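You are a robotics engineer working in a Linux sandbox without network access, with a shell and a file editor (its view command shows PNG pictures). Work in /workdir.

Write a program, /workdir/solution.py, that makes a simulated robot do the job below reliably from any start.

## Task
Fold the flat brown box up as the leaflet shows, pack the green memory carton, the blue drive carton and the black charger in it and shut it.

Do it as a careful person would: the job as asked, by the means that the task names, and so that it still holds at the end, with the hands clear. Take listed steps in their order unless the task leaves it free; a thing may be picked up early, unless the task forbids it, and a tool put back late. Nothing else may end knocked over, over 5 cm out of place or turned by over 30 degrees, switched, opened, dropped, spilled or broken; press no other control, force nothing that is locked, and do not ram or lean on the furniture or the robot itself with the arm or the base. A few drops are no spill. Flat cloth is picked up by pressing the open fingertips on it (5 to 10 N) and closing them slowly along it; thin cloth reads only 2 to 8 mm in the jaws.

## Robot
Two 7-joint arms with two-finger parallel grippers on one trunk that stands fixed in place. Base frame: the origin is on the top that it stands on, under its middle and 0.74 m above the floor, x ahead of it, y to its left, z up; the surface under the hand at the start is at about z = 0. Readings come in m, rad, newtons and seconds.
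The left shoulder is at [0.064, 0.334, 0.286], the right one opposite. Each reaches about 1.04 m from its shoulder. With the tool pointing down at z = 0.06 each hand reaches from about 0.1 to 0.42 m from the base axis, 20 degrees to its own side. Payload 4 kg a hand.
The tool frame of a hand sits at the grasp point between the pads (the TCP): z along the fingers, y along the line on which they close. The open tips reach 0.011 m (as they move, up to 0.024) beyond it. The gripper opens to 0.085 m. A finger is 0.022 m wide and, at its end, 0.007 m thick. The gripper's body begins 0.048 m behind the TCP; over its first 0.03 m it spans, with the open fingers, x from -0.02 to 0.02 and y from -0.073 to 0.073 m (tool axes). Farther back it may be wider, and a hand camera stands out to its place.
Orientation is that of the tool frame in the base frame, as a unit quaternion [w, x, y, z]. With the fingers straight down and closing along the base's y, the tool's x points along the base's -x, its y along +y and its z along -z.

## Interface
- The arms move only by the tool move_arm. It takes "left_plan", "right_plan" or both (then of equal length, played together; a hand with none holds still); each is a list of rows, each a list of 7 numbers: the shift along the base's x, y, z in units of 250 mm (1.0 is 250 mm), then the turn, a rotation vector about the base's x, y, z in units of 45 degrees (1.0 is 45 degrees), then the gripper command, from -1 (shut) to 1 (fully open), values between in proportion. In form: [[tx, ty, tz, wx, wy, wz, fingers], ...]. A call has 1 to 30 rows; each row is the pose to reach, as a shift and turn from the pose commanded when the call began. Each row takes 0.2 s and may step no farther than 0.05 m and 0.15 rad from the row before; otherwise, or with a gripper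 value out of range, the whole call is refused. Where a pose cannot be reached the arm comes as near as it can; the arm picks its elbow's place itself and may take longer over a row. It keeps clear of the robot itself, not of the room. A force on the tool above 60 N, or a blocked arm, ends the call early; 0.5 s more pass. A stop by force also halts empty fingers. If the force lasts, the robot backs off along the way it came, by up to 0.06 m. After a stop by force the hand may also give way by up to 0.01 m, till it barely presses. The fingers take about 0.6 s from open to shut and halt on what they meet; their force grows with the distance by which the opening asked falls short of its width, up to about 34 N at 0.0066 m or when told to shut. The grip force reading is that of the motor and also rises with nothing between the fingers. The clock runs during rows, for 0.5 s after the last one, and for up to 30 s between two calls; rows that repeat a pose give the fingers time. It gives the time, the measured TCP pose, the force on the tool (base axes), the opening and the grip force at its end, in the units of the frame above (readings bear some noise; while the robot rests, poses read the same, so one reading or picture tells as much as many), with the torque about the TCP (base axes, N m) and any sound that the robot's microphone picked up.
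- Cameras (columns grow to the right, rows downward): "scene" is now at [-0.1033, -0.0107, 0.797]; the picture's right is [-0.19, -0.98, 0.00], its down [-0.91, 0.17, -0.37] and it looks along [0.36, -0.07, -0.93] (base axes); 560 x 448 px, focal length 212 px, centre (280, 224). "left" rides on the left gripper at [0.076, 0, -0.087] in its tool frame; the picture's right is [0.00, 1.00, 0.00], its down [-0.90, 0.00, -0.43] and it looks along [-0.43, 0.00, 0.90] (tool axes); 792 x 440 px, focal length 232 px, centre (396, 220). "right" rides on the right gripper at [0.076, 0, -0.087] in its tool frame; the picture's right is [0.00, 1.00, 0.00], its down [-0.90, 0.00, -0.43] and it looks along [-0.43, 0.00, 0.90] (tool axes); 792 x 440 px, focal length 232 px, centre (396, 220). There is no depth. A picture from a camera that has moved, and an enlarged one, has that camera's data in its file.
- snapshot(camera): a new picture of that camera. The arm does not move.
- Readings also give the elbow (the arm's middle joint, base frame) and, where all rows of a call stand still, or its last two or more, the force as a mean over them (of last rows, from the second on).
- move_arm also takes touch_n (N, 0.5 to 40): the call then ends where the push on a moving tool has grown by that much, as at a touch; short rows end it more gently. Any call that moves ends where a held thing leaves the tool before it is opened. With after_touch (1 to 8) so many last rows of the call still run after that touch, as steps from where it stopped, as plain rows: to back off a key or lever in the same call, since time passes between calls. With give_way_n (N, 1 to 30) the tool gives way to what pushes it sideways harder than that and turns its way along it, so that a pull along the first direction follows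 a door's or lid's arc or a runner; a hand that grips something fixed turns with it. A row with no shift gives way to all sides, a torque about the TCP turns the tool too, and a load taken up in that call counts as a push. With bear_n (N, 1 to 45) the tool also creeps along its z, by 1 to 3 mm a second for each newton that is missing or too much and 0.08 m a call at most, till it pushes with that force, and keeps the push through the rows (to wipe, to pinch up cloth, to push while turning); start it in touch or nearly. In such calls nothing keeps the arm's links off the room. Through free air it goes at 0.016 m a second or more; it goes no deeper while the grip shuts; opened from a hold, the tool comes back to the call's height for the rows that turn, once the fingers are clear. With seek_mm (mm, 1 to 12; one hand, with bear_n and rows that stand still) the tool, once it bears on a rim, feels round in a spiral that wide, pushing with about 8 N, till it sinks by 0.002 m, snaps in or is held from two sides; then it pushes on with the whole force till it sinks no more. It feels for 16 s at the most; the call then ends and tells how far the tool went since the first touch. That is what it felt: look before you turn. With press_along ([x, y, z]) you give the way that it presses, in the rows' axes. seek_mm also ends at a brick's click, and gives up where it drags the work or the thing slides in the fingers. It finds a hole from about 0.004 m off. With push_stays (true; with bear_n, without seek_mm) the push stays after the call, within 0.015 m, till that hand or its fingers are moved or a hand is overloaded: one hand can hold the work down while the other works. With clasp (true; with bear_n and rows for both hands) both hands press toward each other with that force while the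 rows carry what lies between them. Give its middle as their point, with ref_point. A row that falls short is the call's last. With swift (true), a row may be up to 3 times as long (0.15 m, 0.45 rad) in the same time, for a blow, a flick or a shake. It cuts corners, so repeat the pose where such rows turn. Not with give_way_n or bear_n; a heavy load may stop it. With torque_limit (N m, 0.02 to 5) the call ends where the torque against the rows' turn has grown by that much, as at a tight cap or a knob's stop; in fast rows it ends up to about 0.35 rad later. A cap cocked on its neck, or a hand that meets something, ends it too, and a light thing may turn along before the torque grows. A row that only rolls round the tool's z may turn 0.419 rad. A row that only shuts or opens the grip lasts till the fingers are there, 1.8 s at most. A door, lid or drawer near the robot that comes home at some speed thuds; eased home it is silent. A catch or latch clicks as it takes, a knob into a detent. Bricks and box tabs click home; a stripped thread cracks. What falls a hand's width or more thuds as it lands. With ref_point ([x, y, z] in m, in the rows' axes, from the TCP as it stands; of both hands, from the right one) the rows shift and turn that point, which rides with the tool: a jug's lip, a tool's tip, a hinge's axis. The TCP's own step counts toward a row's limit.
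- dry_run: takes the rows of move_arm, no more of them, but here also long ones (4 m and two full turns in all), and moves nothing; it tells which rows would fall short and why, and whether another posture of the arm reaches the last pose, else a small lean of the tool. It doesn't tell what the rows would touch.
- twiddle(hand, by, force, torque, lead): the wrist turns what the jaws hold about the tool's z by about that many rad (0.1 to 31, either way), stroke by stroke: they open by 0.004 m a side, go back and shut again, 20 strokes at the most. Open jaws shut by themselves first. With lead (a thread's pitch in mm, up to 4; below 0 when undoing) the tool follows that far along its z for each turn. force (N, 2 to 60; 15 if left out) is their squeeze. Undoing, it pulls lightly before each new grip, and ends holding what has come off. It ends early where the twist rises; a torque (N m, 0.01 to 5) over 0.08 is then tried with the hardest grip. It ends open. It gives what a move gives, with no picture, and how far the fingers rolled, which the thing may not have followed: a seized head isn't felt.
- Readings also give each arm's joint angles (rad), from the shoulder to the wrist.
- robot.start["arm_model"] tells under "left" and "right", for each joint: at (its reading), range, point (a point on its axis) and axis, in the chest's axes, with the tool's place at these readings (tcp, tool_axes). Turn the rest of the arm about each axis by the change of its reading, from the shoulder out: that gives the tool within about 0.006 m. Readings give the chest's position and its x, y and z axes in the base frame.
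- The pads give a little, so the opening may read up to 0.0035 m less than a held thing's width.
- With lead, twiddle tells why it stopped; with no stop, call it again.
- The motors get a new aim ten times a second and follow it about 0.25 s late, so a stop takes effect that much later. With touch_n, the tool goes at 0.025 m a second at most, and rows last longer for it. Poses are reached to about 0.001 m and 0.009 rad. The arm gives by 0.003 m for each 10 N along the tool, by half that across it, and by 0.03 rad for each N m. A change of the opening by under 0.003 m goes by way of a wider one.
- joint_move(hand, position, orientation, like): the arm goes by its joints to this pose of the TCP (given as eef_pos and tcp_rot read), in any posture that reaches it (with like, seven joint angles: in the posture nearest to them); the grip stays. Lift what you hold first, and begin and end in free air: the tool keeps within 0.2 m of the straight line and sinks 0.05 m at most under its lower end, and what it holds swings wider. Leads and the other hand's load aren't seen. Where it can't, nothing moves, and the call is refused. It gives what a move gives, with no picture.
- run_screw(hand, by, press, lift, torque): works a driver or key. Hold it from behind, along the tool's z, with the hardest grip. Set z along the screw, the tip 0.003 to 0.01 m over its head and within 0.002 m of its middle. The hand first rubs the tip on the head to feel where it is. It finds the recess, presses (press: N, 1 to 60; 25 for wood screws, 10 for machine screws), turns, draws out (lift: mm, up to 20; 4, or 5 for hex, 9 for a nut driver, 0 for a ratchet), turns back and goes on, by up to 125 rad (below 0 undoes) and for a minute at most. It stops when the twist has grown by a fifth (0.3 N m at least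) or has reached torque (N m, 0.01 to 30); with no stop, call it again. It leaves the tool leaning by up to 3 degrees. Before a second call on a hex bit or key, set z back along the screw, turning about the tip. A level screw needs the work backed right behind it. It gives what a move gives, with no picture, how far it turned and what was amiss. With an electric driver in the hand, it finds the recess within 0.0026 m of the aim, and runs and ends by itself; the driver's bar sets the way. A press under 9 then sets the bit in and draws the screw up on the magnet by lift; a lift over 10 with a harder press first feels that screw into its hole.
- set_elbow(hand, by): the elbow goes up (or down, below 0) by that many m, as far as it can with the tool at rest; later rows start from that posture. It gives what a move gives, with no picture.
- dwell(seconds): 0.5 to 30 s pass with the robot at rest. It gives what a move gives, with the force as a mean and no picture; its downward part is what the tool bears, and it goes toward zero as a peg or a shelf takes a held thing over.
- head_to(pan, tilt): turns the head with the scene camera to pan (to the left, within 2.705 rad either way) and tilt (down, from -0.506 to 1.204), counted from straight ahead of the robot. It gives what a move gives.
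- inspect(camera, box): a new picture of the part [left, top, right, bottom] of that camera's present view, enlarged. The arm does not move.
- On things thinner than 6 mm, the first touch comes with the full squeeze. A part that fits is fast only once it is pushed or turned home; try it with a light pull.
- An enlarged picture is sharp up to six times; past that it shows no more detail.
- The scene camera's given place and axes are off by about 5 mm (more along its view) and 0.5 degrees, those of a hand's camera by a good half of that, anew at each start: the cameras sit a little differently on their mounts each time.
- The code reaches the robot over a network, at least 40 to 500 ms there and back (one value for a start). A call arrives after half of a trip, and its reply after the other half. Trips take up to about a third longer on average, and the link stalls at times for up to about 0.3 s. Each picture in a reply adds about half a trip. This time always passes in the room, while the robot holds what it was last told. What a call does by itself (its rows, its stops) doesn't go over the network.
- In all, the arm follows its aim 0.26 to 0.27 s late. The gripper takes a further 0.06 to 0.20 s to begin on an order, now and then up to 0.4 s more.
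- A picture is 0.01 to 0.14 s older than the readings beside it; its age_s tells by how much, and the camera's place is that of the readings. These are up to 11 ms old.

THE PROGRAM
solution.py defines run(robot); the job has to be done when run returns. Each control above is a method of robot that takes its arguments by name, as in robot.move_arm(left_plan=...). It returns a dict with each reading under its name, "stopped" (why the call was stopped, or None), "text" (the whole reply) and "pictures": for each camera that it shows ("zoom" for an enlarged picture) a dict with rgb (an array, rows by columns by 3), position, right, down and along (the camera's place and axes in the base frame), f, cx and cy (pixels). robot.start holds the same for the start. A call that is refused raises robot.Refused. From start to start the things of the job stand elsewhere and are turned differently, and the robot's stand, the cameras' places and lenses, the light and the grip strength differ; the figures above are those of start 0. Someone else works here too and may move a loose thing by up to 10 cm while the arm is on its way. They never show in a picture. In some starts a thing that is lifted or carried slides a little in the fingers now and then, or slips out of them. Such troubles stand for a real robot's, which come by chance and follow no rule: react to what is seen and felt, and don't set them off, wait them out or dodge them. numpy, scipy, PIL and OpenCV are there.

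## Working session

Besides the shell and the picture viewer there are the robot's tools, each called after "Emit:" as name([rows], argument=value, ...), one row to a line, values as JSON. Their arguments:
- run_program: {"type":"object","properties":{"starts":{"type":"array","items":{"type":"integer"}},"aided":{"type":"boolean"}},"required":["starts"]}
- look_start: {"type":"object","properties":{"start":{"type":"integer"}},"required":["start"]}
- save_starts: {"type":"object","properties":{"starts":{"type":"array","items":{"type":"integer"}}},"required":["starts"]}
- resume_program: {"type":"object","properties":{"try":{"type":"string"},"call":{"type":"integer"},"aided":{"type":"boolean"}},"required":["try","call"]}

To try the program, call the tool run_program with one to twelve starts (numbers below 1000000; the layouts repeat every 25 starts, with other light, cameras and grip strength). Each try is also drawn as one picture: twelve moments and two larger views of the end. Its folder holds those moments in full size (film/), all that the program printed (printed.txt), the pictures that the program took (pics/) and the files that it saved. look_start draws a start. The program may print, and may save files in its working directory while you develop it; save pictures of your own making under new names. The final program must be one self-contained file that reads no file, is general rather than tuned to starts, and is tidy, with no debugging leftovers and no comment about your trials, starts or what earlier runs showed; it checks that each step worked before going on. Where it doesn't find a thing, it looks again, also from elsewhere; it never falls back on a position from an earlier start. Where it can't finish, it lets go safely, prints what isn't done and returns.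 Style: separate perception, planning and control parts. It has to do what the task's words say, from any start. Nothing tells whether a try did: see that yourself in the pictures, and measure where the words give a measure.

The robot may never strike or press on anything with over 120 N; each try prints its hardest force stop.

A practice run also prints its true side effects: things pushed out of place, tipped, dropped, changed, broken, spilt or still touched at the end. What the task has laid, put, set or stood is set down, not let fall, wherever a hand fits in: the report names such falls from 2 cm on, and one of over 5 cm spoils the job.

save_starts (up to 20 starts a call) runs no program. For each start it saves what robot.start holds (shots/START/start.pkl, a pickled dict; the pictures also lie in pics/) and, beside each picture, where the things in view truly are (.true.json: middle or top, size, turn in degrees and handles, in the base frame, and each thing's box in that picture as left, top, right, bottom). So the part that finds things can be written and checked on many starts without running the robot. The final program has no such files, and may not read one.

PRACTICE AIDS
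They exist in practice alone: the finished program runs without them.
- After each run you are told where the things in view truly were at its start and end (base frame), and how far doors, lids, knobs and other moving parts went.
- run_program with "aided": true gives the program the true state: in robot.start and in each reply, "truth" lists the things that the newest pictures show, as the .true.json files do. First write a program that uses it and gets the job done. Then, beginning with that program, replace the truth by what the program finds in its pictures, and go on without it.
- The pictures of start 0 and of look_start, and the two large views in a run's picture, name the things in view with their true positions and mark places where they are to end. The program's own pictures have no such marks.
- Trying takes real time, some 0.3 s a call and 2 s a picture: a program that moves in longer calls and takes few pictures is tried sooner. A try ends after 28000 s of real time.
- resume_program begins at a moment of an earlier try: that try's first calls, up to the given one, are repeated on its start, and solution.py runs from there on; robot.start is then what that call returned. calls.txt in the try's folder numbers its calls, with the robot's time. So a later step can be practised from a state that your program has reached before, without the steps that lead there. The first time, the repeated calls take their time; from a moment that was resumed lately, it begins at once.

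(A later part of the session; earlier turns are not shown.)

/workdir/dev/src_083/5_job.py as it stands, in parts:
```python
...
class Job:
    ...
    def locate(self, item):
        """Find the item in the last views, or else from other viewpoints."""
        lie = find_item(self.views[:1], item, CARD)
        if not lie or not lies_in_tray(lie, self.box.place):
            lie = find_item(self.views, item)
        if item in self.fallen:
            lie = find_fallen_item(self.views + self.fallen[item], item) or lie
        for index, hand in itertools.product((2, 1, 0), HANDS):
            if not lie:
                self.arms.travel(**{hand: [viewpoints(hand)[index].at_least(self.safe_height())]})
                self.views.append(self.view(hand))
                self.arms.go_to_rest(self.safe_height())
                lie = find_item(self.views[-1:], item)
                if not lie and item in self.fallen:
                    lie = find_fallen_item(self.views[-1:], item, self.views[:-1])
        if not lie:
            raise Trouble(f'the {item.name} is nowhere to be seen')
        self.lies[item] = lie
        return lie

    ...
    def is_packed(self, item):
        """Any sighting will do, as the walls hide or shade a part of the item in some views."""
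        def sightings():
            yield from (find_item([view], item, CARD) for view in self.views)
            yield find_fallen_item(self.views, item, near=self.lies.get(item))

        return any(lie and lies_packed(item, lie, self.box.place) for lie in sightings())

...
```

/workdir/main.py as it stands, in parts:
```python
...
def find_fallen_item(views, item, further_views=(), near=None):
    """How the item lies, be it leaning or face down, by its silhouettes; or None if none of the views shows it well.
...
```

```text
truly, at the start (base frame, m): flat brown box middle [0.272, -0.079, 0.002], turned 107.0 degrees; green memory carton middle [0.312, -0.386, 0.009], turned -157.0 degrees; flat brown box inside top [0.271, -0.079, 0.003], turned 107.0 degrees; blue drive carton middle [0.193, -0.363, 0.009], turned -112.0 degrees; black charger middle [0.165, 0.221, 0.012], turned -81.0 degrees; flat brown box inner wall middle [0.407, -0.038, 0.002], turned to -0.0 degrees (shut 90.0, open 0.0); flat brown box wall top middle [0.383, -0.045, 0.002], turned to -0.0 degrees (shut 90.0, open 0.0); flat brown box front wall middle [0.358, -0.053, 0.002], turned to -0.0 degrees (shut 90.0, open 0.0); flat brown box left front ear middle [0.396, -0.171, 0.002], turned to -0.0 degrees (shut 90.0, open 0.0); screw rack middle [0.24, -0.605, 0.007], turned 90.0 degrees; small screwdriver middle [0.12, -0.589, 0.076], turned 90.0 degrees; flat brown box right front ear middle [0.324, 0.067, 0.002], turned to -0.0 degrees (shut 90.0, open 0.0); flat brown box left side middle [0.309, -0.198, 0.002], turned to 0.0 degrees (shut 90.0, open 0.0)
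truly, at the end (base frame, m): flat brown box inside top [0.25, -0.12, 0.003], turned 0.0 degrees; flat brown box wall top middle [0.251, -0.185, 0.047], turned to 91.2 degrees (shut 90.0, open 0.0); flat brown box front wall middle [0.251, -0.189, 0.024], turned to 89.4 degrees (shut 90.0, open 0.0); flat brown box lid flap middle [0.251, -0.177, 0.027], turned to 86.2 degrees (shut 90.0, open 0.0); flat brown box inner wall middle [0.251, -0.181, 0.024], turned to 87.9 degrees (shut 90.0, open 0.0); flat brown box right lid wing middle [0.347, -0.117, 0.029], turned to 91.1 degrees (shut 90.0, open 0.0); flat brown box right side middle [0.352, -0.121, 0.024], turned to 90.1 degrees (shut 90.0, open 0.0); flat brown box lid middle [0.25, -0.115, 0.046], turned to 93.3 degrees (shut 90.0, open 0.0); flat brown box back wall middle [0.25, -0.054, 0.024], turned to 87.2 degrees (shut 90.0, open 0.0); flat brown box left lid wing middle [0.153, -0.118, 0.029], turned to 90.6 degrees (shut 90.0, open 0.0); flat brown box left side middle [0.148, -0.122, 0.024], turned to 89.5 degrees (shut 90.0, open 0.0); screw rack middle [0.24, -0.605, 0.007], turned 90.0 degrees; small screwdriver middle [0.12, -0.589, 0.076], turned 90.0 degrees; screwdriver stand middle [0.12, -0.59, 0.023], turned 90.0 degrees
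truly, parts that move: flat brown box inner wall turns from 90 (shut) to 0 (open) degrees: -0 at the start, -6.4 to 106.2 on the way, 87.9 at the end; flat brown box wall top turns from 90 (shut) to 0 (open) degrees: -0 at the start, -0 to 98.9 on the way, 91.2 at the end; flat brown box front wall turns from 90 (shut) to 0 (open) degrees: -0 at the start, -0.1 to 91.8 on the way, 89.4 at the end; flat brown box left front ear turns from 90 (shut) to 0 (open) degrees: -0 at the start, -4.7 to 145.9 on the way, 89.6 at the end; flat brown box right front ear turns from 90 (shut) to 0 (open) degrees: -0 at the start, -3.2 to 146.4 on the way, 89.6 at the end; flat brown box left side turns from 90 (shut) to 0 (open) degrees: 0 at the start, 0 to 136.7 on the way, 89.5 at the end; flat brown box left back ear turns from 90 (shut) to 0 (open) degrees: 0 at the start, -4.7 to 151 on the way, 89.4 at the end; flat brown box left lid wing turns from 90 (shut) to 0 (open) degrees: 0 at the start, 0 to 153.8 on the way, 90.6 at the end
pack the black charger: the fingers did not get a square grip on the black charger
The box is folded, packed and shut.

start 617: the program ran to its end; ended at 1055 s after 502 calls; force stops 0; side effects: none; picture: runs/083_start617/film.png
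truly, at the start (base frame, m): flat brown box middle [0.207, 0.038, 0.002], turned 69.0 degrees; green memory carton middle [0.157, -0.302, 0.009], turned -159.0 degrees; flat brown box inside top [0.205, 0.039, 0.003], turned 69.0 degrees; blue drive carton middle [0.088, -0.148, 0.009], turned -3.0 degrees; black charger middle [0.227, 0.266, 0.012], turned -150.0 degrees; flat brown box right front ear middle [0.337, 0.12, 0.002], turned to -0.0 degrees (shut 90.0, open 0.0); flat brown box right side middle [0.252, 0.154, 0.002], turned to 0.0 degrees (shut 90.0, open 0.0); flat brown box inner wall middle [0.338, -0.013, 0.002], turned to -0.0 degrees (shut 90.0, open 0.0); flat brown box wall top middle [0.314, -0.004, 0.002], turned to -0.0 degrees (shut 90.0, open 0.0); flat brown box front wall middle [0.29, 0.006, 0.002], turned to -0.0 degrees (shut 90.0, open 0.0); flat brown box left front ear middle [0.247, -0.111, 0.002], turned to -0.0 degrees (shut 90.0, open 0.0); flat brown box right back ear middle [0.169, 0.186, 0.002], turned to 0.0 degrees (shut 90.0, open 0.0); flat brown box back wall middle [0.124, 0.071, 0.002], turned to -0.0 degrees (shut 90.0, open 0.0); flat brown box left side middle [0.161, -0.077, 0.002], turned to 0.0 degrees (shut 90.0, open 0.0); flat brown box right lid wing middle [0.084, 0.209, 0.002], turned to 0.0 degrees (shut 90.0, open 0.0)
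truly, at the end (base frame, m): flat brown box middle [0.253, -0.119, 0.002], turned 1.0 degrees; flat brown box inside top [0.253, -0.118, 0.003], turned 1.0 degrees; flat brown box wall top middle [0.254, -0.183, 0.046], turned to 92.4 degrees (shut 90.0, open 0.0); flat brown box front wall middle [0.254, -0.186, 0.024], turned to 89.4 degrees (shut 90.0, open 0.0); flat brown box inner wall middle [0.254, -0.179, 0.024], turned to 86.7 degrees (shut 90.0, open 0.0); flat brown box lid flap middle [0.254, -0.175, 0.022], turned to 86.1 degrees (shut 90.0, open 0.0); flat brown box right side middle [0.354, -0.117, 0.024], turned to 90.0 degrees (shut 90.0, open 0.0); flat brown box right lid wing middle [0.349, -0.114, 0.026], turned to 93.9 degrees (shut 90.0, open 0.0); flat brown box lid middle [0.253, -0.114, 0.043], turned to 93.9 degrees (shut 90.0, open 0.0); flat brown box right back ear middle [0.328, -0.054, 0.024], turned to 89.5 degrees (shut 90.0, open 0.0); flat brown box back wall middle [0.252, -0.052, 0.024], turned to 89.2 degrees (shut 90.0, open 0.0); flat brown box left lid wing middle [0.158, -0.117, 0.026], turned to 97.8 degrees (shut 90.0, open 0.0); flat brown box left side middle [0.151, -0.121, 0.024], turned to 89.5 degrees (shut 90.0, open 0.0); screw rack middle [0.19, -0.555, 0.007], turned 90.0 degrees; small screwdriver middle [0.069, -0.539, 0.076], turned 90.0 degrees; screwdriver stand middle [0.07, -0.54, 0.023], turned 90.0 degrees
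truly, parts that move: flat brown box right front ear turns from 90 (shut) to 0 (open) degrees: -0 at the start, -7.1 to 146.6 on the way, 89.6 at the end; flat brown box right side turns from 90 (shut) to 0 (open) degrees: 0 at the start, 0 to 137.8 on the way, 90 at the end; flat brown box inner wall turns from 90 (shut) to 0 (open) degrees: -0 at the start, -7.1 to 106.7 on the way, 86.7 at the end; flat brown box wall top turns from 90 (shut) to 0 (open) degrees: -0 at the start, -0 to 99 on the way, 92.4 at the end; flat brown box front wall turns from 90 (shut) to 0 (open) degrees: -0 at the start, -0.1 to 93 on the way, 89.4 at the end; flat brown box left front ear turns from 90 (shut) to 0 (open) degrees: -0 at the start, -0 to 145.2 on the way, 89.6 at the end; flat brown box right back ear turns from 90 (shut) to 0 (open) degrees: 0 at the start, -7.1 to 151.7 on the way, 89.5 at the end; flat brown box back wall turns from 90 (shut) to 0 (open) degrees: -0 at the start, -0.5 to 90.6 on the way, 89.2 at the end
clear the bench: the fingers did not get a square grip on the green memory carton
clear the bench: the fingers did not get a square grip on the blue drive carton
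fold the left lid wing: the left lid wing stands at 88 degrees
pack the black charger: a move was stopped: stopped in row 8 (right hand): the held thing left the tool; the commanded pose is now the measured one
pack the black charger: the black charger does not lie as it did
The box is folded, packed and shut.

start 620: the program ran to its end; ended at 943 s after 440 calls; force stops 1, the hardest at 75 N; side effects: none; picture: runs/083_start620/film.png
truly, at the start (base frame, m): flat brown box middle [0.142, 0.035, 0.002], turned -89.0 degrees; green memory carton middle [0.276, 0.434, 0.009], turned 126.0 degrees; flat brown box inside top [0.144, 0.035, 0.003], turned -89.0 degrees; blue drive carton middle [0.285, 0.317, 0.009], turned 18.0 degrees; black charger middle [0.027, -0.154, 0.012], turned -66.0 degrees; leaflet middle [0.533, 0.099, 0.133], turned -92.0 degrees; flat brown box lid flap middle [0.395, 0.039, 0.002], turned to 0.0 degrees (shut 90.0, open 0.0); flat brown box lid middle [0.316, 0.038, 0.002], turned to -0.0 degrees (shut 90.0, open 0.0); flat brown box right lid wing middle [0.32, -0.076, 0.002], turned to 0.0 degrees (shut 90.0, open 0.0); flat brown box back wall middle [0.232, 0.036, 0.002], turned to -0.0 degrees (shut 90.0, open 0.0); flat brown box left lid wing middle [0.317, 0.151, 0.002], turned to 0.0 degrees (shut 90.0, open 0.0); flat brown box right back ear middle [0.233, -0.088, 0.002], turned to 0.0 degrees (shut 90.0, open 0.0); small screwdriver middle [0.231, 0.639, 0.076], turned -90.0 degrees; flat brown box left back ear middle [0.229, 0.16, 0.002], turned to 0.0 degrees (shut 90.0, open 0.0); flat brown box right side middle [0.144, -0.089, 0.002], turned to 0.0 degrees (shut 90.0, open 0.0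); duct tape middle [0.53, 0.51, 0.024], turned -90.0 degrees
truly, at the end (base frame, m): flat brown box middle [0.253, 0.119, 0.002], turned -180.0 degrees; green memory carton middle [0.198, 0.115, 0.012], turned 0.0 degrees; flat brown box inside top [0.253, 0.117, 0.003], turned -180.0 degrees; blue drive carton middle [0.254, 0.115, 0.012], turned 0.0 degrees; black charger middle [0.3, 0.496, 0.012], turned 79.0 degrees; flat brown box wall top middle [0.253, 0.182, 0.047], turned to 89.9 degrees (shut 90.0, open 0.0); flat brown box front wall middle [0.253, 0.185, 0.024], turned to 89.3 degrees (shut 90.0, open 0.0); flat brown box inner wall middle [0.253, 0.178, 0.024], turned to 89.2 degrees (shut 90.0, open 0.0); flat brown box left side middle [0.355, 0.119, 0.024], turned to 90.1 degrees (shut 90.0, open 0.0); flat brown box lid flap middle [0.254, -0.072, 0.126], turned to 68.2 degrees (shut 90.0, open 0.0); hole punch lever middle [0.52, -0.392, 0.058], turned to -0.0 degrees (shut 0.0, open 16.0); leaflet middle [0.533, 0.099, 0.133], turned -92.0 degrees; rubber stamp middle [0.56, -0.25, 0.039], turned -110.0 degrees; flat brown box left lid wing middle [0.349, -0.022, 0.084], turned to 94.1 degrees (shut 90.0, open 0.0); flat brown box left back ear middle [0.33, 0.054, 0.024], turned to 86.2 degrees (shut 90.0, open 0.0); hole punch middle [0.53, -0.39, 0.019], turned -82.0 degrees
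truly, parts that move: flat brown box lid flap turns from 90 (shut) to 0 (open) degrees: 0 at the start, 0 to 117.4 on the way, 68.2 at the end; flat brown box lid turns from 90 (shut) to 0 (open) degrees: -0 at the start, -0.2 to 0.2 on the way, -0.2 at the end; flat brown box right lid wing turns from 90 (shut) to 0 (open) degrees: 0 at the start, -0.1 to 159.8 on the way, 94.3 at the end; flat brown box back wall turns from 90 (shut) to 0 (open) degrees: -0 at the start, -0.5 to 50.3 on the way, 39.6 at the end; flat brown box left lid wing turns from 90 (shut) to 0 (open) degrees: 0 at the start, -0.1 to 159.4 on the way, 94.1 at the end; flat brown box right back ear turns from 90 (shut) to 0 (open) degrees: 0 at the start, -7.5 to 151.4 on the way, 87.7 at the end; flat brown box left back ear turns from 90 (shut) to 0 (open) degrees: 0 at the start, -2.4 to 149 on the way, 86.2 at the end; flat brown box right side turns from 90 (shut) to 0 (open) degrees: 0 at the start, 0 to 138.1 on the way, 89.2 at the end
pack the black charger: a move was stopped: stopped in row 9 (left hand): the held thing left the tool; the commanded pose is now the measured one
pack the black charger: the black charger does not lie as it did
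pack the black charger: the black charger does not lie as it did
pack the black charger: a move was stopped: stopped in row 1 (left hand): the force on the tool passed its limit at 75 N (the readings are from after the stop); the commanded pose is now the measured one
pack the black charger: the black charger does not lie as it did
pack the black charger: the black charger does not lie as it did
Not done: pack the black charger; shut the lid.

start 602: the program ran to its end; ended at 1279 s after 561 calls; force stops 0; side effects: none; picture: runs/083_start602/film.png
truly, at the start (base frame, m): flat brown box middle [0.181, 0.152, 0.002], turned 93.0 degrees; green memory carton middle [0.194, -0.069, 0.009], turned 22.0 degrees; flat brown box inside top [0.179, 0.152, 0.003], turned 93.0 degrees; blue drive carton middle [0.041, -0.128, 0.009], turned -160.0 degrees; black charger middle [0.224, 0.357, 0.012], turned -81.0 degrees; flat brown box left front ear middle [0.278, 0.032, 0.002], turned to -0.0 degrees (shut 90.0, open 0.0); flat brown box inner wall middle [0.321, 0.159, 0.002], turned to 0.0 degrees (shut 90.0, open 0.0); flat brown box wall top middle [0.296, 0.157, 0.002], turned to -0.0 degrees (shut 90.0, open 0.0); flat brown box front wall middle [0.27, 0.156, 0.002], turned to -0.0 degrees (shut 90.0, open 0.0); flat brown box left side middle [0.187, 0.028, 0.002], turned to 0.0 degrees (shut 90.0, open 0.0); flat brown box right front ear middle [0.266, 0.28, 0.002], turned to -0.0 degrees (shut 90.0, open 0.0); flat brown box left back ear middle [0.098, 0.023, 0.002], turned to 0.0 degrees (shut 90.0, open 0.0); flat brown box back wall middle [0.091, 0.147, 0.002], turned to -0.0 degrees (shut 90.0, open 0.0); flat brown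 box right side middle [0.174, 0.276, 0.002], turned to 0.0 degrees (shut 90.0, open 0.0)
truly, at the end (base frame, m): flat brown box middle [0.261, -0.202, 0.002], turned 9.0 degrees; green memory carton middle [0.207, -0.203, 0.012], turned 10.0 degrees; flat brown box inside top [0.261, -0.201, 0.003], turned 9.0 degrees; blue drive carton middle [0.262, -0.193, 0.012], turned -170.0 degrees; black charger middle [0.316, -0.182, 0.015], turned 11.0 degrees; flat brown box lid flap middle [0.253, -0.154, 0.169], turned to 28.1 degrees (shut 90.0, open 0.0); flat brown box right lid wing middle [0.347, -0.126, 0.095], turned to 89.1 degrees (shut 90.0, open 0.0); flat brown box wall top middle [0.272, -0.265, 0.047], turned to 86.1 degrees (shut 90.0, open 0.0); flat brown box right side middle [0.362, -0.186, 0.024], turned to 89.7 degrees (shut 90.0, open 0.0); flat brown box front wall middle [0.272, -0.268, 0.024], turned to 89.4 degrees (shut 90.0, open 0.0); flat brown box inner wall middle [0.271, -0.261, 0.025], turned to 93.0 degrees (shut 90.0, open 0.0); flat brown box lid middle [0.249, -0.126, 0.097], turned to 52.9 degrees (shut 90.0, open 0.0); flat brown box right back ear middle [0.326, -0.127, 0.024], turned to 87.9 degrees (shut 90.0, open 0.0); flat brown box left lid wing middle [0.155, -0.158, 0.095], turned to 89.1 degrees (shut 90.0, open 0.0); flat brown box back wall middle [0.248, -0.123, 0.019], turned to 52.4 degrees (shut 90.0, open 0.0); flat brown box left side middle [0.161, -0.219, 0.024], turned to 89.1 degrees (shut 90.0, open 0.0)
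truly, parts that move: flat brown box left front ear turns from 90 (shut) to 0 (open) degrees: -0 at the start, -3.9 to 147.5 on the way, 89.6 at the end; flat brown box inner wall turns from 90 (shut) to 0 (open) degrees: 0 at the start, -6.3 to 108.5 on the way, 93 at the end; flat brown box wall top turns from 90 (shut) to 0 (open) degrees: -0 at the start, -0 to 98.9 on the way, 86.1 at the end; flat brown box front wall turns from 90 (shut) to 0 (open) degrees: -0 at the start, -0 to 91.8 on the way, 89.4 at the end; flat brown box left side turns from 90 (shut) to 0 (open) degrees: 0 at the start, 0 to 136.3 on the way, 89.1 at the end; flat brown box right front ear turns from 90 (shut) to 0 (open) degrees: -0 at the start, -2.3 to 147.4 on the way, 89.6 at the end; flat brown box left back ear turns from 90 (shut) to 0 (open) degrees: 0 at the start, -3.9 to 148.3 on the way, 86.5 at the end; flat brown box back wall turns from 90 (shut) to 0 (open) degrees: -0 at the start, -0.3 to 90.6 on the way, 52.4 at the end
fold up the back wall: the tray has fallen back
shut the lid: the back wall stands at 58 degrees
shut the lid: the back wall stands at 50 degrees
shut the lid: the box does not look as it should
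shut the lid: the box does not look as it should
shut the lid: the back wall stands at 49 degrees
shut the lid: the back wall stands at 50 degrees
Not done: shut the lid.

start 609: the program ran to its end; ended at 801 s after 415 calls; force stops 0; side effects: none; picture: runs/083_start609/film.png
truly, at the start (base frame, m): flat brown box middle [0.218, 0.041, 0.002], turned 63.0 degrees; green memory carton middle [0.198, -0.202, 0.009], turned 48.0 degrees; flat brown box inside top [0.217, 0.042, 0.003], turned 63.0 degrees; blue drive carton middle [0.079, -0.191, 0.009], turned -17.0 degrees; black charger middle [0.229, 0.443, 0.012], turned -45.0 degrees; flat brown box inner wall middle [0.343, -0.024, 0.002], turned to -0.0 degrees (shut 90.0, open 0.0); flat brown box wall top middle [0.32, -0.012, 0.002], turned to -0.0 degrees (shut 90.0, open 0.0); flat brown box front wall middle [0.298, 0.0, 0.002], turned to -0.0 degrees (shut 90.0, open 0.0); flat brown box left front ear middle [0.243, -0.112, 0.002], turned to -0.0 degrees (shut 90.0, open 0.0); flat brown box right front ear middle [0.357, 0.109, 0.002], turned to -0.0 degrees (shut 90.0, open 0.0); flat brown box right side middle [0.275, 0.151, 0.002], turned to 0.0 degrees (shut 90.0, open 0.0); flat brown box left side middle [0.161, -0.069, 0.002], turned to 0.0 degrees (shut 90.0, open 0.0); flat brown box right back ear middle [0.197, 0.192, 0.002], turned to 0.0 degrees (shut 90.0, open 0.0)
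truly, at the end (base frame, m): flat brown box middle [0.257, -0.12, 0.002], turned 1.0 degrees; flat brown box inside top [0.257, -0.118, 0.003], turned 1.0 degrees; flat brown box wall top middle [0.257, -0.183, 0.047], turned to 90.3 degrees (shut 90.0, open 0.0); flat brown box front wall middle [0.257, -0.186, 0.024], turned to 89.3 degrees (shut 90.0, open 0.0); flat brown box inner wall middle [0.257, -0.179, 0.024], turned to 88.8 degrees (shut 90.0, open 0.0); flat brown box lid flap middle [0.257, -0.175, 0.022], turned to 86.0 degrees (shut 90.0, open 0.0); flat brown box right side middle [0.358, -0.119, 0.024], turned to 90.3 degrees (shut 90.0, open 0.0); flat brown box right lid wing middle [0.353, -0.115, 0.026], turned to 93.7 degrees (shut 90.0, open 0.0); flat brown box lid middle [0.257, -0.114, 0.043], turned to 93.9 degrees (shut 90.0, open 0.0); flat brown box back wall middle [0.256, -0.053, 0.024], turned to 89.2 degrees (shut 90.0, open 0.0); flat brown box left lid wing middle [0.161, -0.117, 0.026], turned to 92.9 degrees (shut 90.0, open 0.0); flat brown box left side middle [0.155, -0.12, 0.024], turned to 89.5 degrees (shut 90.0, open 0.0); screw rack middle [0.19, -0.455, 0.007], turned 90.0 degrees; screwdriver stand middle [0.07, -0.44, 0.023], turned 90.0 degrees
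truly, parts that move: flat brown box inner wall turns from 90 (shut) to 0 (open) degrees: -0 at the start, -7.3 to 109.4 on the way, 88.8 at the end; flat brown box wall top turns from 90 (shut) to 0 (open) degrees: -0 at the start, -0 to 99 on the way, 90.3 at the end; flat brown box front wall turns from 90 (shut) to 0 (open) degrees: -0 at the start, -0.1 to 92.6 on the way, 89.3 at the end; flat brown box left front ear turns from 90 (shut) to 0 (open) degrees: -0 at the start, -7.1 to 146.6 on the way, 89.6 at the end; flat brown box right front ear turns from 90 (shut) to 0 (open) degrees: -0 at the start, -5 to 149.9 on the way, 89.6 at the end; flat brown box right side turns from 90 (shut) to 0 (open) degrees: 0 at the start, 0 to 136.9 on the way, 90.3 at the end; flat brown box left side turns from 90 (shut) to 0 (open) degrees: 0 at the start, 0 to 137.8 on the way, 89.5 at the end; flat brown box right back ear turns from 90 (shut) to 0 (open) degrees: 0 at the start, -5 to 151.9 on the way, 89.5 at the end
clear the bench: the fingers did not get a square grip on the black charger
The box is folded, packed and shut.

start 612: the program ran to its end; ended at 953 s after 448 calls; force stops 0; side effects: none; picture: runs/083_start612/film.png
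truly, at the start (base frame, m): flat brown box middle [0.213, 0.012, 0.002], turned 103.0 degrees; green memory carton middle [0.285, -0.314, 0.009], turned -96.0 degrees; flat brown box inside top [0.211, 0.012, 0.003], turned 103.0 degrees; blue drive carton middle [-0.006, -0.224, 0.009], turned -120.0 degrees; black charger middle [0.32, 0.247, 0.012], turned 25.0 degrees; flat brown box inner wall middle [0.35, 0.044, 0.002], turned to 0.0 degrees (shut 90.0, open 0.0); flat brown box wall top middle [0.325, 0.038, 0.002], turned to -0.0 degrees (shut 90.0, open 0.0); flat brown box front wall middle [0.3, 0.032, 0.002], turned to -0.0 degrees (shut 90.0, open 0.0); flat brown box right front ear middle [0.275, 0.153, 0.002], turned to -0.0 degrees (shut 90.0, open 0.0); flat brown box left front ear middle [0.33, -0.088, 0.002], turned to -0.0 degrees (shut 90.0, open 0.0); screw rack middle [0.24, -0.605, 0.007], turned 90.0 degrees
truly, at the end (base frame, m): flat brown box middle [0.253, -0.121, 0.002], turned 1.0 degrees; flat brown box inside top [0.253, -0.119, 0.003], turned 1.0 degrees; flat brown box wall top middle [0.254, -0.184, 0.047], turned to 88.2 degrees (shut 90.0, open 0.0); flat brown box front wall middle [0.254, -0.187, 0.024], turned to 89.3 degrees (shut 90.0, open 0.0); flat brown box inner wall middle [0.254, -0.18, 0.025], turned to 90.9 degrees (shut 90.0, open 0.0); flat brown box right side middle [0.354, -0.119, 0.024], turned to 90.1 degrees (shut 90.0, open 0.0); flat brown box right lid wing middle [0.349, -0.116, 0.026], turned to 91.8 degrees (shut 90.0, open 0.0); flat brown box lid middle [0.253, -0.115, 0.043], turned to 93.3 degrees (shut 90.0, open 0.0); flat brown box back wall middle [0.252, -0.054, 0.024], turned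 to 89.8 degrees (shut 90.0, open 0.0); flat brown box left lid wing middle [0.157, -0.119, 0.026], turned to 92.3 degrees (shut 90.0, open 0.0); flat brown box left side middle [0.151, -0.122, 0.024], turned to 89.5 degrees (shut 90.0, open 0.0); screw rack middle [0.24, -0.605, 0.007], turned 90.0 degrees; small screwdriver middle [0.12, -0.589, 0.076], turned 90.0 degrees; screwdriver stand middle [0.12, -0.59, 0.023], turned 90.0 degrees
truly, parts that move: flat brown box inner wall turns from 90 (shut) to 0 (open) degrees: 0 at the start, -6.5 to 108.6 on the way, 90.9 at the end; flat brown box wall top turns from 90 (shut) to 0 (open) degrees: -0 at the start, -0 to 98.7 on the way, 88.2 at the end; flat brown box front wall turns from 90 (shut) to 0 (open) degrees: -0 at the start, -0.1 to 91.5 on the way, 89.3 at the end; flat brown box right front ear turns from 90 (shut) to 0 (open) degrees: -0 at the start, -2.3 to 150 on the way, 89.6 at the end; flat brown box left front ear turns from 90 (shut) to 0 (open) degrees: -0 at the start, -2.1 to 146 on the way, 89.6 at the end; flat brown box left side turns from 90 (shut) to 0 (open) degrees: 0 at the start, 0 to 135.4 on the way, 89.5 at the end; flat brown box right side turns from 90 (shut) to 0 (open) degrees: 0 at the start, 0 to 135.5 on the way, 90.1 at the end; flat brown box left back ear turns from 90 (shut) to 0 (open) degrees: 0 at the start, -2 to 148.3 on the way, 89.5 at the end
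The box is folded, packed and shut.

start 618: the program ran to its end; ended at 923 s after 455 calls; force stops 0; side effects: none; picture: runs/083_start618/film.png
truly, at the start (base frame, m): flat brown box middle [0.156, -0.06, 0.002], turned -95.0 degrees; green memory carton middle [0.163, 0.216, 0.009], turned 134.0 degrees; flat brown box inside top [0.157, -0.06, 0.003], turned -95.0 degrees; blue drive carton middle [0.175, 0.363, 0.009], turned 102.0 degrees; black charger middle [0.169, -0.266, 0.012], turned -64.0 degrees; leaflet middle [0.532, -0.068, 0.133], turned -92.0 degrees; flat brown box lid flap middle [0.408, -0.082, 0.002], turned to 0.0 degrees (shut 90.0, open 0.0); flat brown box lid middle [0.328, -0.075, 0.002], turned to -0.0 degrees (shut 90.0, open 0.0); flat brown box right lid wing middle [0.321, -0.188, 0.002], turned to 0.0 degrees (shut 90.0, open 0.0); duct tape middle [0.53, 0.41, 0.024], turned -90.0 degrees; flat brown box left lid wing middle [0.341, 0.038, 0.002], turned to 0.0 degrees (shut 90.0, open 0.0); flat brown box back wall middle [0.245, -0.068, 0.002], turned to -0.0 degrees (shut 90.0, open 0.0); flat brown box right back ear middle [0.233, -0.191, 0.002], turned to 0.0 degrees (shut 90.0, open 0.0); rubber stamp middle [0.56, -0.35, 0.039], turned -110.0 degrees; flat brown box left back ear middle [0.254, 0.056, 0.002], turned to 0.0 degrees (shut 90.0, open 0.0); flat brown box right side middle [0.145, -0.184, 0.002], turned to 0.0 degrees (shut 90.0, open 0.0)
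truly, at the end (base frame, m): flat brown box inside top [0.252, 0.119, 0.003], turned 180.0 degrees; flat brown box wall top middle [0.252, 0.184, 0.047], turned to 90.0 degrees (shut 90.0, open 0.0); flat brown box front wall middle [0.253, 0.187, 0.024], turned to 89.3 degrees (shut 90.0, open 0.0); flat brown box lid flap middle [0.252, 0.176, 0.027], turned to 86.2 degrees (shut 90.0, open 0.0); flat brown box inner wall middle [0.252, 0.18, 0.024], turned to 89.1 degrees (shut 90.0, open 0.0); flat brown box left lid wing middle [0.349, 0.115, 0.029], turned to 91.7 degrees (shut 90.0, open 0.0); flat brown box left side middle [0.354, 0.12, 0.024], turned to 90.0 degrees (shut 90.0, open 0.0); flat brown box lid middle [0.252, 0.113, 0.046], turned to 93.3 degrees (shut 90.0, open 0.0); rubber stamp middle [0.56, -0.35, 0.039], turned -110.0 degrees; duct tape middle [0.53, 0.41, 0.024], turned -90.0 degrees; leaflet middle [0.532, -0.068, 0.133], turned -92.0 degrees; flat brown box back wall middle [0.252, 0.053, 0.024], turned to 87.2 degrees (shut 90.0, open 0.0); hole punch lever middle [0.52, -0.491, 0.058], turned to -0.0 degrees (shut 0.0, open 16.0); flat brown box right lid wing middle [0.156, 0.116, 0.029], turned to 92.9 degrees (shut 90.0, open 0.0); flat brown box right side middle [0.15, 0.121, 0.024], turned to 89.5 degrees (shut 90.0, open 0.0); small screwdriver middle [0.231, 0.539, 0.076], turned -90.0 degrees
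truly, parts that move: flat brown box lid flap turns from 90 (shut) to 0 (open) degrees: 0 at the start, 0 to 114.8 on the way, 86.2 at the end; flat brown box lid turns from 90 (shut) to 0 (open) degrees: -0 at the start, -0.3 to 93.3 on the way, 93.3 at the end; flat brown box right lid wing turns from 90 (shut) to 0 (open) degrees: 0 at the start, 0 to 157.6 on the way, 92.9 at the end; flat brown box left lid wing turns from 90 (shut) to 0 (open) degrees: 0 at the start, -0.1 to 155.9 on the way, 91.7 at the end; flat brown box back wall turns from 90 (shut) to 0 (open) degrees: -0 at the start, -0.4 to 90.6 on the way, 87.2 at the end; flat brown box right back ear turns from 90 (shut) to 0 (open) degrees: 0 at the start, -5.2 to 150.7 on the way, 89.4 at the end; flat brown box left back ear turns from 90 (shut) to 0 (open) degrees: 0 at the start, -2.6 to 152 on the way, 89.4 at the end; flat brown box right side turns from 90 (shut) to 0 (open) degrees: 0 at the start, 0 to 137 on the way, 89.5 at the end
The box is folded, packed and shut.

start 619: the program ran to its end; ended at 972 s after 456 calls; force stops 0; side effects: none; picture: runs/083_start619/film.png
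truly, at the start (base frame, m): flat brown box middle [0.146, 0.041, 0.002], turned 89.0 degrees; green memory carton middle [0.097, -0.185, 0.009], turned 50.0 degrees; flat brown box inside top [0.145, 0.041, 0.003], turned 89.0 degrees; blue drive carton middle [0.257, -0.29, 0.009], turned 169.0 degrees; black charger middle [0.191, 0.255, 0.012], turned -80.0 degrees; flat brown box inner wall middle [0.287, 0.039, 0.002], turned to 0.0 degrees (shut 90.0, open 0.0); flat brown box wall top middle [0.261, 0.039, 0.002], turned to -0.0 degrees (shut 90.0, open 0.0); flat brown box front wall middle [0.236, 0.04, 0.002], turned to -0.0 degrees (shut 90.0, open 0.0); flat brown box right front ear middle [0.24, 0.164, 0.002], turned to -0.0 degrees (shut 90.0, open 0.0)
truly, at the end (base frame, m): flat brown box middle [0.255, -0.117, 0.002], turned 2.0 degrees; green memory carton middle [0.199, -0.117, 0.012], turned -178.0 degrees; flat brown box inside top [0.255, -0.115, 0.003], turned 2.0 degrees; blue drive carton middle [0.254, -0.116, 0.012], turned 3.0 degrees; black charger middle [0.309, -0.11, 0.015], turned -177.0 degrees; flat brown box wall top middle [0.258, -0.18, 0.047], turned to 88.0 degrees (shut 90.0, open 0.0); flat brown box front wall middle [0.258, -0.183, 0.024], turned to 89.4 degrees (shut 90.0, open 0.0); flat brown box inner wall middle [0.258, -0.176, 0.025], turned to 91.1 degrees (shut 90.0, open 0.0); flat brown box lid flap middle [0.253, -0.062, 0.171], turned to 21.8 degrees (shut 90.0, open 0.0); flat brown box right side middle [0.357, -0.112, 0.024], turned to 90.1 degrees (shut 90.0, open 0.0); flat brown box right lid wing middle [0.349, -0.05, 0.095], turned to 92.0 degrees (shut 90.0, open 0.0); flat brown box lid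 middle [0.252, -0.037, 0.097], turned to 52.2 degrees (shut 90.0, open 0.0); flat brown box right back ear middle [0.329, -0.049, 0.024], turned to 87.1 degrees (shut 90.0, open 0.0); flat brown box left side middle [0.154, -0.121, 0.024], turned to 89.1 degrees (shut 90.0, open 0.0); flat brown box left lid wing middle [0.156, -0.058, 0.095], turned to 91.3 degrees (shut 90.0, open 0.0); flat brown box back wall middle [0.252, -0.036, 0.019], turned to 51.7 degrees (shut 90.0, open 0.0)
truly, parts that move: flat brown box inner wall turns from 90 (shut) to 0 (open) degrees: 0 at the start, -6.3 to 109.2 on the way, 91.1 at the end; flat brown box wall top turns from 90 (shut) to 0 (open) degrees: -0 at the start, -0 to 98.6 on the way, 88 at the end; flat brown box front wall turns from 90 (shut) to 0 (open) degrees: -0 at the start, -0.1 to 91.4 on the way, 89.4 at the end; flat brown box right front ear turns from 90 (shut) to 0 (open) degrees: -0 at the start, -2.8 to 144 on the way, 89.6 at the end; flat brown box left front ear turns from 90 (shut) to 0 (open) degrees: -0 at the start, -4.8 to 149.9 on the way, 89.6 at the end; flat brown box right side turns from 90 (shut) to 0 (open) degrees: 0 at the start, 0 to 135.8 on the way, 90.1 at the end; flat brown box left side turns from 90 (shut) to 0 (open) degrees: 0 at the start, 0 to 136.8 on the way, 89.1 at the end; flat brown box right back ear turns from 90 (shut) to 0 (open) degrees: 0 at the start, -2.7 to 146.3 on the way, 87.1 at the end
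clear the bench: the blue drive carton does not lie as it did
shut the lid: the box does not look as it should
shut the lid: the box does not look as it should
shut the lid: the box does not look as it should
shut the lid: the box does not look as it should
shut the lid: the box does not look as it should
shut the lid: the box does not look as it should
Not done: shut the lid.

start 623: the program ran to its end; ended at 992 s after 428 calls; force stops 0; side effects: none; picture: runs/083_start623/film.png
truly, at the start (base frame, m): flat brown box middle [0.21, -0.06, 0.002], turned 79.0 degrees; green memory carton middle [0.32, -0.363, 0.009], turned 100.0 degrees; flat brown box inside top [0.209, -0.06, 0.003], turned 79.0 degrees; blue drive carton middle [0.106, -0.227, 0.009], turned -110.0 degrees; black charger middle [0.153, 0.234, 0.012], turned 75.0 degrees; flat brown box right front ear middle [0.325, 0.043, 0.002], turned to -0.0 degrees (shut 90.0, open 0.0); flat brown box inner wall middle [0.348, -0.088, 0.002], turned to 0.0 degrees (shut 90.0, open 0.0); flat brown box wall top middle [0.323, -0.083, 0.002], turned to -0.0 degrees (shut 90.0, open 0.0); screw rack middle [0.24, -0.605, 0.007], turned 90.0 degrees; small screwdriver middle [0.12, -0.589, 0.076], turned 90.0 degrees; flat brown box front wall middle [0.298, -0.078, 0.002], turned to -0.0 degrees (shut 90.0, open 0.0); bracket screw middle [0.24, -0.653, 0.014], turned 90.0 degrees; flat brown box right side middle [0.235, 0.062, 0.002], turned to 0.0 degrees (shut 90.0, open 0.0); flat brown box left front ear middle [0.276, -0.2, 0.002], turned to -0.0 degrees (shut 90.0, open 0.0)
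truly, at the end (base frame, m): flat brown box middle [0.245, -0.234, 0.002], turned -4.0 degrees; green memory carton middle [0.187, -0.227, 0.012], turned 176.0 degrees; flat brown box inside top [0.245, -0.232, 0.003], turned -4.0 degrees; blue drive carton middle [0.244, -0.232, 0.012], turned -4.0 degrees; black charger middle [0.33, -0.529, 0.012], turned -90.0 degrees; flat brown box right lid wing middle [0.349, -0.125, 0.099], turned to 92.9 degrees (shut 90.0, open 0.0); flat brown box right side middle [0.346, -0.241, 0.024], turned to 90.1 degrees (shut 90.0, open 0.0); flat brown box wall top middle [0.24, -0.297, 0.046], turned to 91.5 degrees (shut 90.0, open 0.0); flat brown box right back ear middle [0.325, -0.175, 0.024], turned to 87.0 degrees (shut 90.0, open 0.0); flat brown box lid flap middle [0.256, -0.085, 0.155], turned to 65.9 degrees (shut 90.0, open 0.0); flat brown box inner wall middle [0.24, -0.293, 0.024], turned to 87.6 degrees (shut 90.0, open 0.0); flat brown box front wall middle [0.24, -0.3, 0.024], turned to 89.4 degrees (shut 90.0, open 0.0); flat brown box lid middle [0.254, -0.105, 0.088], turned to 11.9 degrees (shut 90.0, open 0.0); flat brown box back wall middle [0.251, -0.152, 0.018], turned to 47.3 degrees (shut 90.0, open 0.0); flat brown box left lid wing middle [0.157, -0.111, 0.099], turned to 92.4 degrees (shut 90.0, open 0.0); flat brown box left back ear middle [0.173, -0.164, 0.024], turned to 87.9 degrees (shut 90.0, open 0.0)
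truly, parts that move: flat brown box right front ear turns from 90 (shut) to 0 (open) degrees: -0 at the start, -5 to 148 on the way, 89.6 at the end; flat brown box inner wall turns from 90 (shut) to 0 (open) degrees: 0 at the start, -6.3 to 107.2 on the way, 87.6 at the end; flat brown box wall top turns from 90 (shut) to 0 (open) degrees: -0 at the start, -0 to 99.1 on the way, 91.5 at the end; flat brown box front wall turns from 90 (shut) to 0 (open) degrees: -0 at the start, -0.1 to 90.9 on the way, 89.4 at the end; flat brown box right side turns from 90 (shut) to 0 (open) degrees: 0 at the start, 0 to 136.9 on the way, 90.1 at the end; flat brown box left front ear turns from 90 (shut) to 0 (open) degrees: -0 at the start, -3.8 to 147.6 on the way, 89.6 at the end; flat brown box left side turns from 90 (shut) to 0 (open) degrees: 0 at the start, 0 to 136.3 on the way, 89.3 at the end; flat brown box left back ear turns from 90 (shut) to 0 (open) degrees: 0 at the start, -3.8 to 150.1 on the way, 87.9 at the end
shut the lid: the box does not look as it should
shut the lid: the box does not look as it should
shut the lid: the box does not look as it should
shut the lid: the box does not look as it should
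shut the lid: the box does not look as it should
shut the lid: the box does not look as it should
Not done: shut the lid.
```

```bash
cd /workdir; python3 - <<'E'
from PIL import Image, ImageDraw
import glob
W=Image.new('RGB',(1680,1344))
for r,(s,sl) in enumerate((('602',slice(-20,-14)),('619',slice(-11,-5)),('623',slice(-11,-5)),('620',slice(-6,None)))):
    fs=sorted(glob.glob(f'runs/083_start{s}/pics/*_zoom.png'))[sl]
    for c,f in enumerate(fs):
        im=Image.open(f).convert('RGB'); im=im.crop((110,20,480,316)) if s!='620' else im
        im=im.resize((280,224)); ImageDraw.Draw(im).text((2,2),s+' '+f[-12:-9],fill='yellow'); W.paste(im,(280*c,224*r))
fs=sorted(glob.glob('runs/083_start620/pics/*_left.png'))[-8:]
for c,f in enumerate(fs):
    im=Image.open(f).convert('RGB').resize((420,224)); ImageDraw.Draw(im).text((2,2),f[-12:-9],fill='yellow'); W.paste(im,(420*(c%4),896+224*(c//4)))
W.save('/tmp/v.png')
E
sed -n 272,328p src/5_job.py; grep -n "GOOD_FIT\b.*=\|POOR_FIT.*=" src/2*; tail -52 runs/083_start619/calls.txt | head -36 | awk '{printf "%s %s %s; ",$1,$2,substr($4,1,1)}'
```

```text
            if not blocking:
                return
            self.park(max(blocking, key=urgency))
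        raise Trouble('items still lie in the way')

    def is_packed(self, item):
        """Any sighting will do, as the walls hide or shade a part of the item in some views."""
        def sightings():
            yield from (find_item([view], item, CARD) for view in self.views)
            yield find_fallen_item(self.views, item, near=self.lies.get(item))

        return any(lie and lies_packed(item, lie, self.box.place) for lie in sightings())

    def put_in_slot(self, item):
        self.packed.discard(item)
        self.bring_box(LID_STATION, slack=40)
        self.locate(item)
        x, y, _ = self.box.place.point(item.slot, SLOT_Y)
        try:
            plan = self.plan_move(item, Lie(x, y, self.box.place.yaw, CARD))
        except Trouble:
            self.park(item)
            raise
        self.transfer(*plan)
        self.look('back wall', 'lid')
        if not self.is_packed(item):
            self.fallen[item] = []
            raise Trouble(f'the {item.name} does not lie in its place')

    def is_crammed(self):
        """Whether all items lie flat in the tray, but so close together that the fingers fail to take them again."""
        return len(self.failed_grasps) > 1 and all(
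            lie.is_flat and lies_in_tray(lie, self.box.place) for lie in map(self.locate, ITEMS))

    def pack(self, item):
        """Set the item down in its slot, and again any earlier one that has left its own.

        An item that has fallen is taken up and set down properly, by way of the bench if it lies on the box.
        """
        def comes_later(other):
            return not (other in self.fallen and lies_in_tray(self.lies[other], self.box.place))

        self.fresh_look('back wall', 'lid')
        if self.is_crammed():
            self.packed.update(ITEMS)
            return
        for other in list(self.fallen):
            if not lies_free(self.locate(other), self.box):
                self.park(other)
                self.look('back wall', 'lid')
        for other in sorted(ITEMS[:ITEMS.index(item) + 1], key=comes_later):
            if other in self.fallen or not self.is_packed(other):
                self.put_in_slot(other)
            self.packed.add(other)

    # ---- moving the box

194:GOOD_FIT, POOR_FIT = 0.008, 0.05
405 833.8 m; 406 837.3 m; 407 838.6 m; 408 839.7 m; 409 843.8 m; 410 843.9 i; 411 844.3 s; 412 844.6 s; 413 847.7 m; 414 849.8 m; 415 850.8 m; 416 851.0 i; 417 851.2 s; 418 855.6 m; 419 857.1 m; 420 862.2 m; 421 863.5 m; 422 867.2 m; 423 868.7 m; 424 873.4 m; 425 875.7 m; 426 876.8 m; 427 877.9 m; 428 879.2 m; 429 880.3 m; 430 881.4 m; 431 882.3 m; 432 883.2 m; 433 884.1 m; 434 886.6 m; 435 889.1 m; 436 897.8 d; 437 899.7 m; 438 903.6 m; 439 903.7 i; 440 904.0 s; 
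```

View /tmp/v.png

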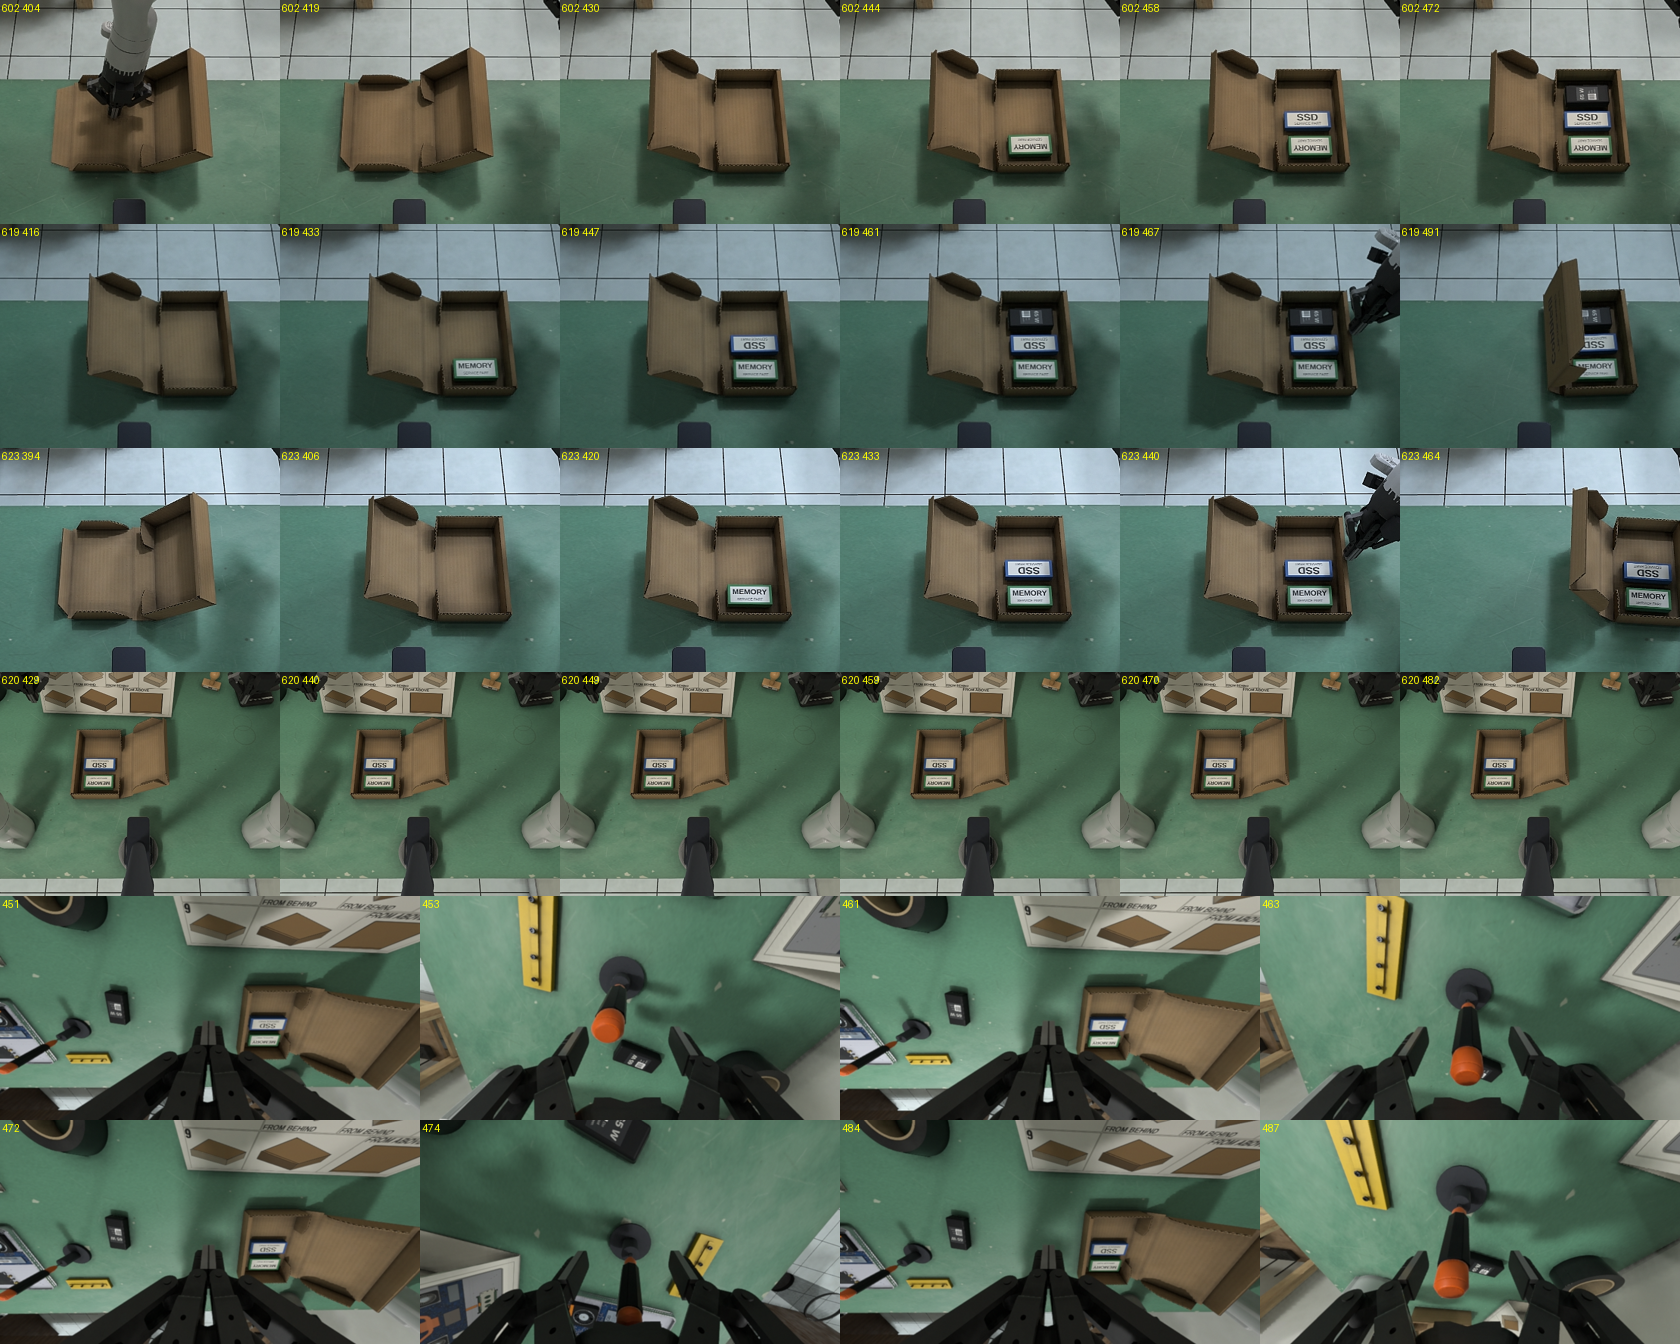

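```bash
cd /workdir && python3 - <<'E'
p='src/5_job.py'; s=open(p).read()
for a,b in (("if other in self.fallen or not self.is_packed(other):","if other in self.fallen or other not in self.packed or not self.is_packed(other):"),
            ("find_fallen_item(self.views + self.fallen[item], item) or lie","find_fallen_item(self.views + self.fallen[item], item, near=lie) or lie")):
    assert s.count(a)==1; s=s.replace(a,b)
open(p,'w').write(s)
E
./build.sh && mkdir -p dev/src_084 && cp src/* dev/src_084/; grep -n "def find_fallen_item" -A14 src/2*
```

```text
425:def find_fallen_item(views, item, further_views=(), near=None):
426-    """How the item lies, be it leaning or face down, by its silhouettes; or None if none of the views shows it well.
427-
428-    The further views only help with the fit, and so does a lie that it is believed to be near.
429-    """
430-    def lie_at(at):
431-        x, y, yaw, height, pitch, roll = at
432-        centred = Lie(x / 1000, y / 1000, yaw, height, pitch, roll)
433-        x, y, floor = centred.to_room([(0, 0, -item.height / 2)])[0]
434-        return replace(centred, x=x, y=y, floor=1000 * floor)
435-
436-    def score(at):
437-        corners = item.corners(lie_at(at), 0, item.height, margin=-0.8)
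438-        covered = [cv2.sumElems(vote * view.silhouette([corners]))[0] for view, vote in zip(all_views, votes)]
439-        sunk = max(-1000 * corners[:, 2].min(), 0)
```

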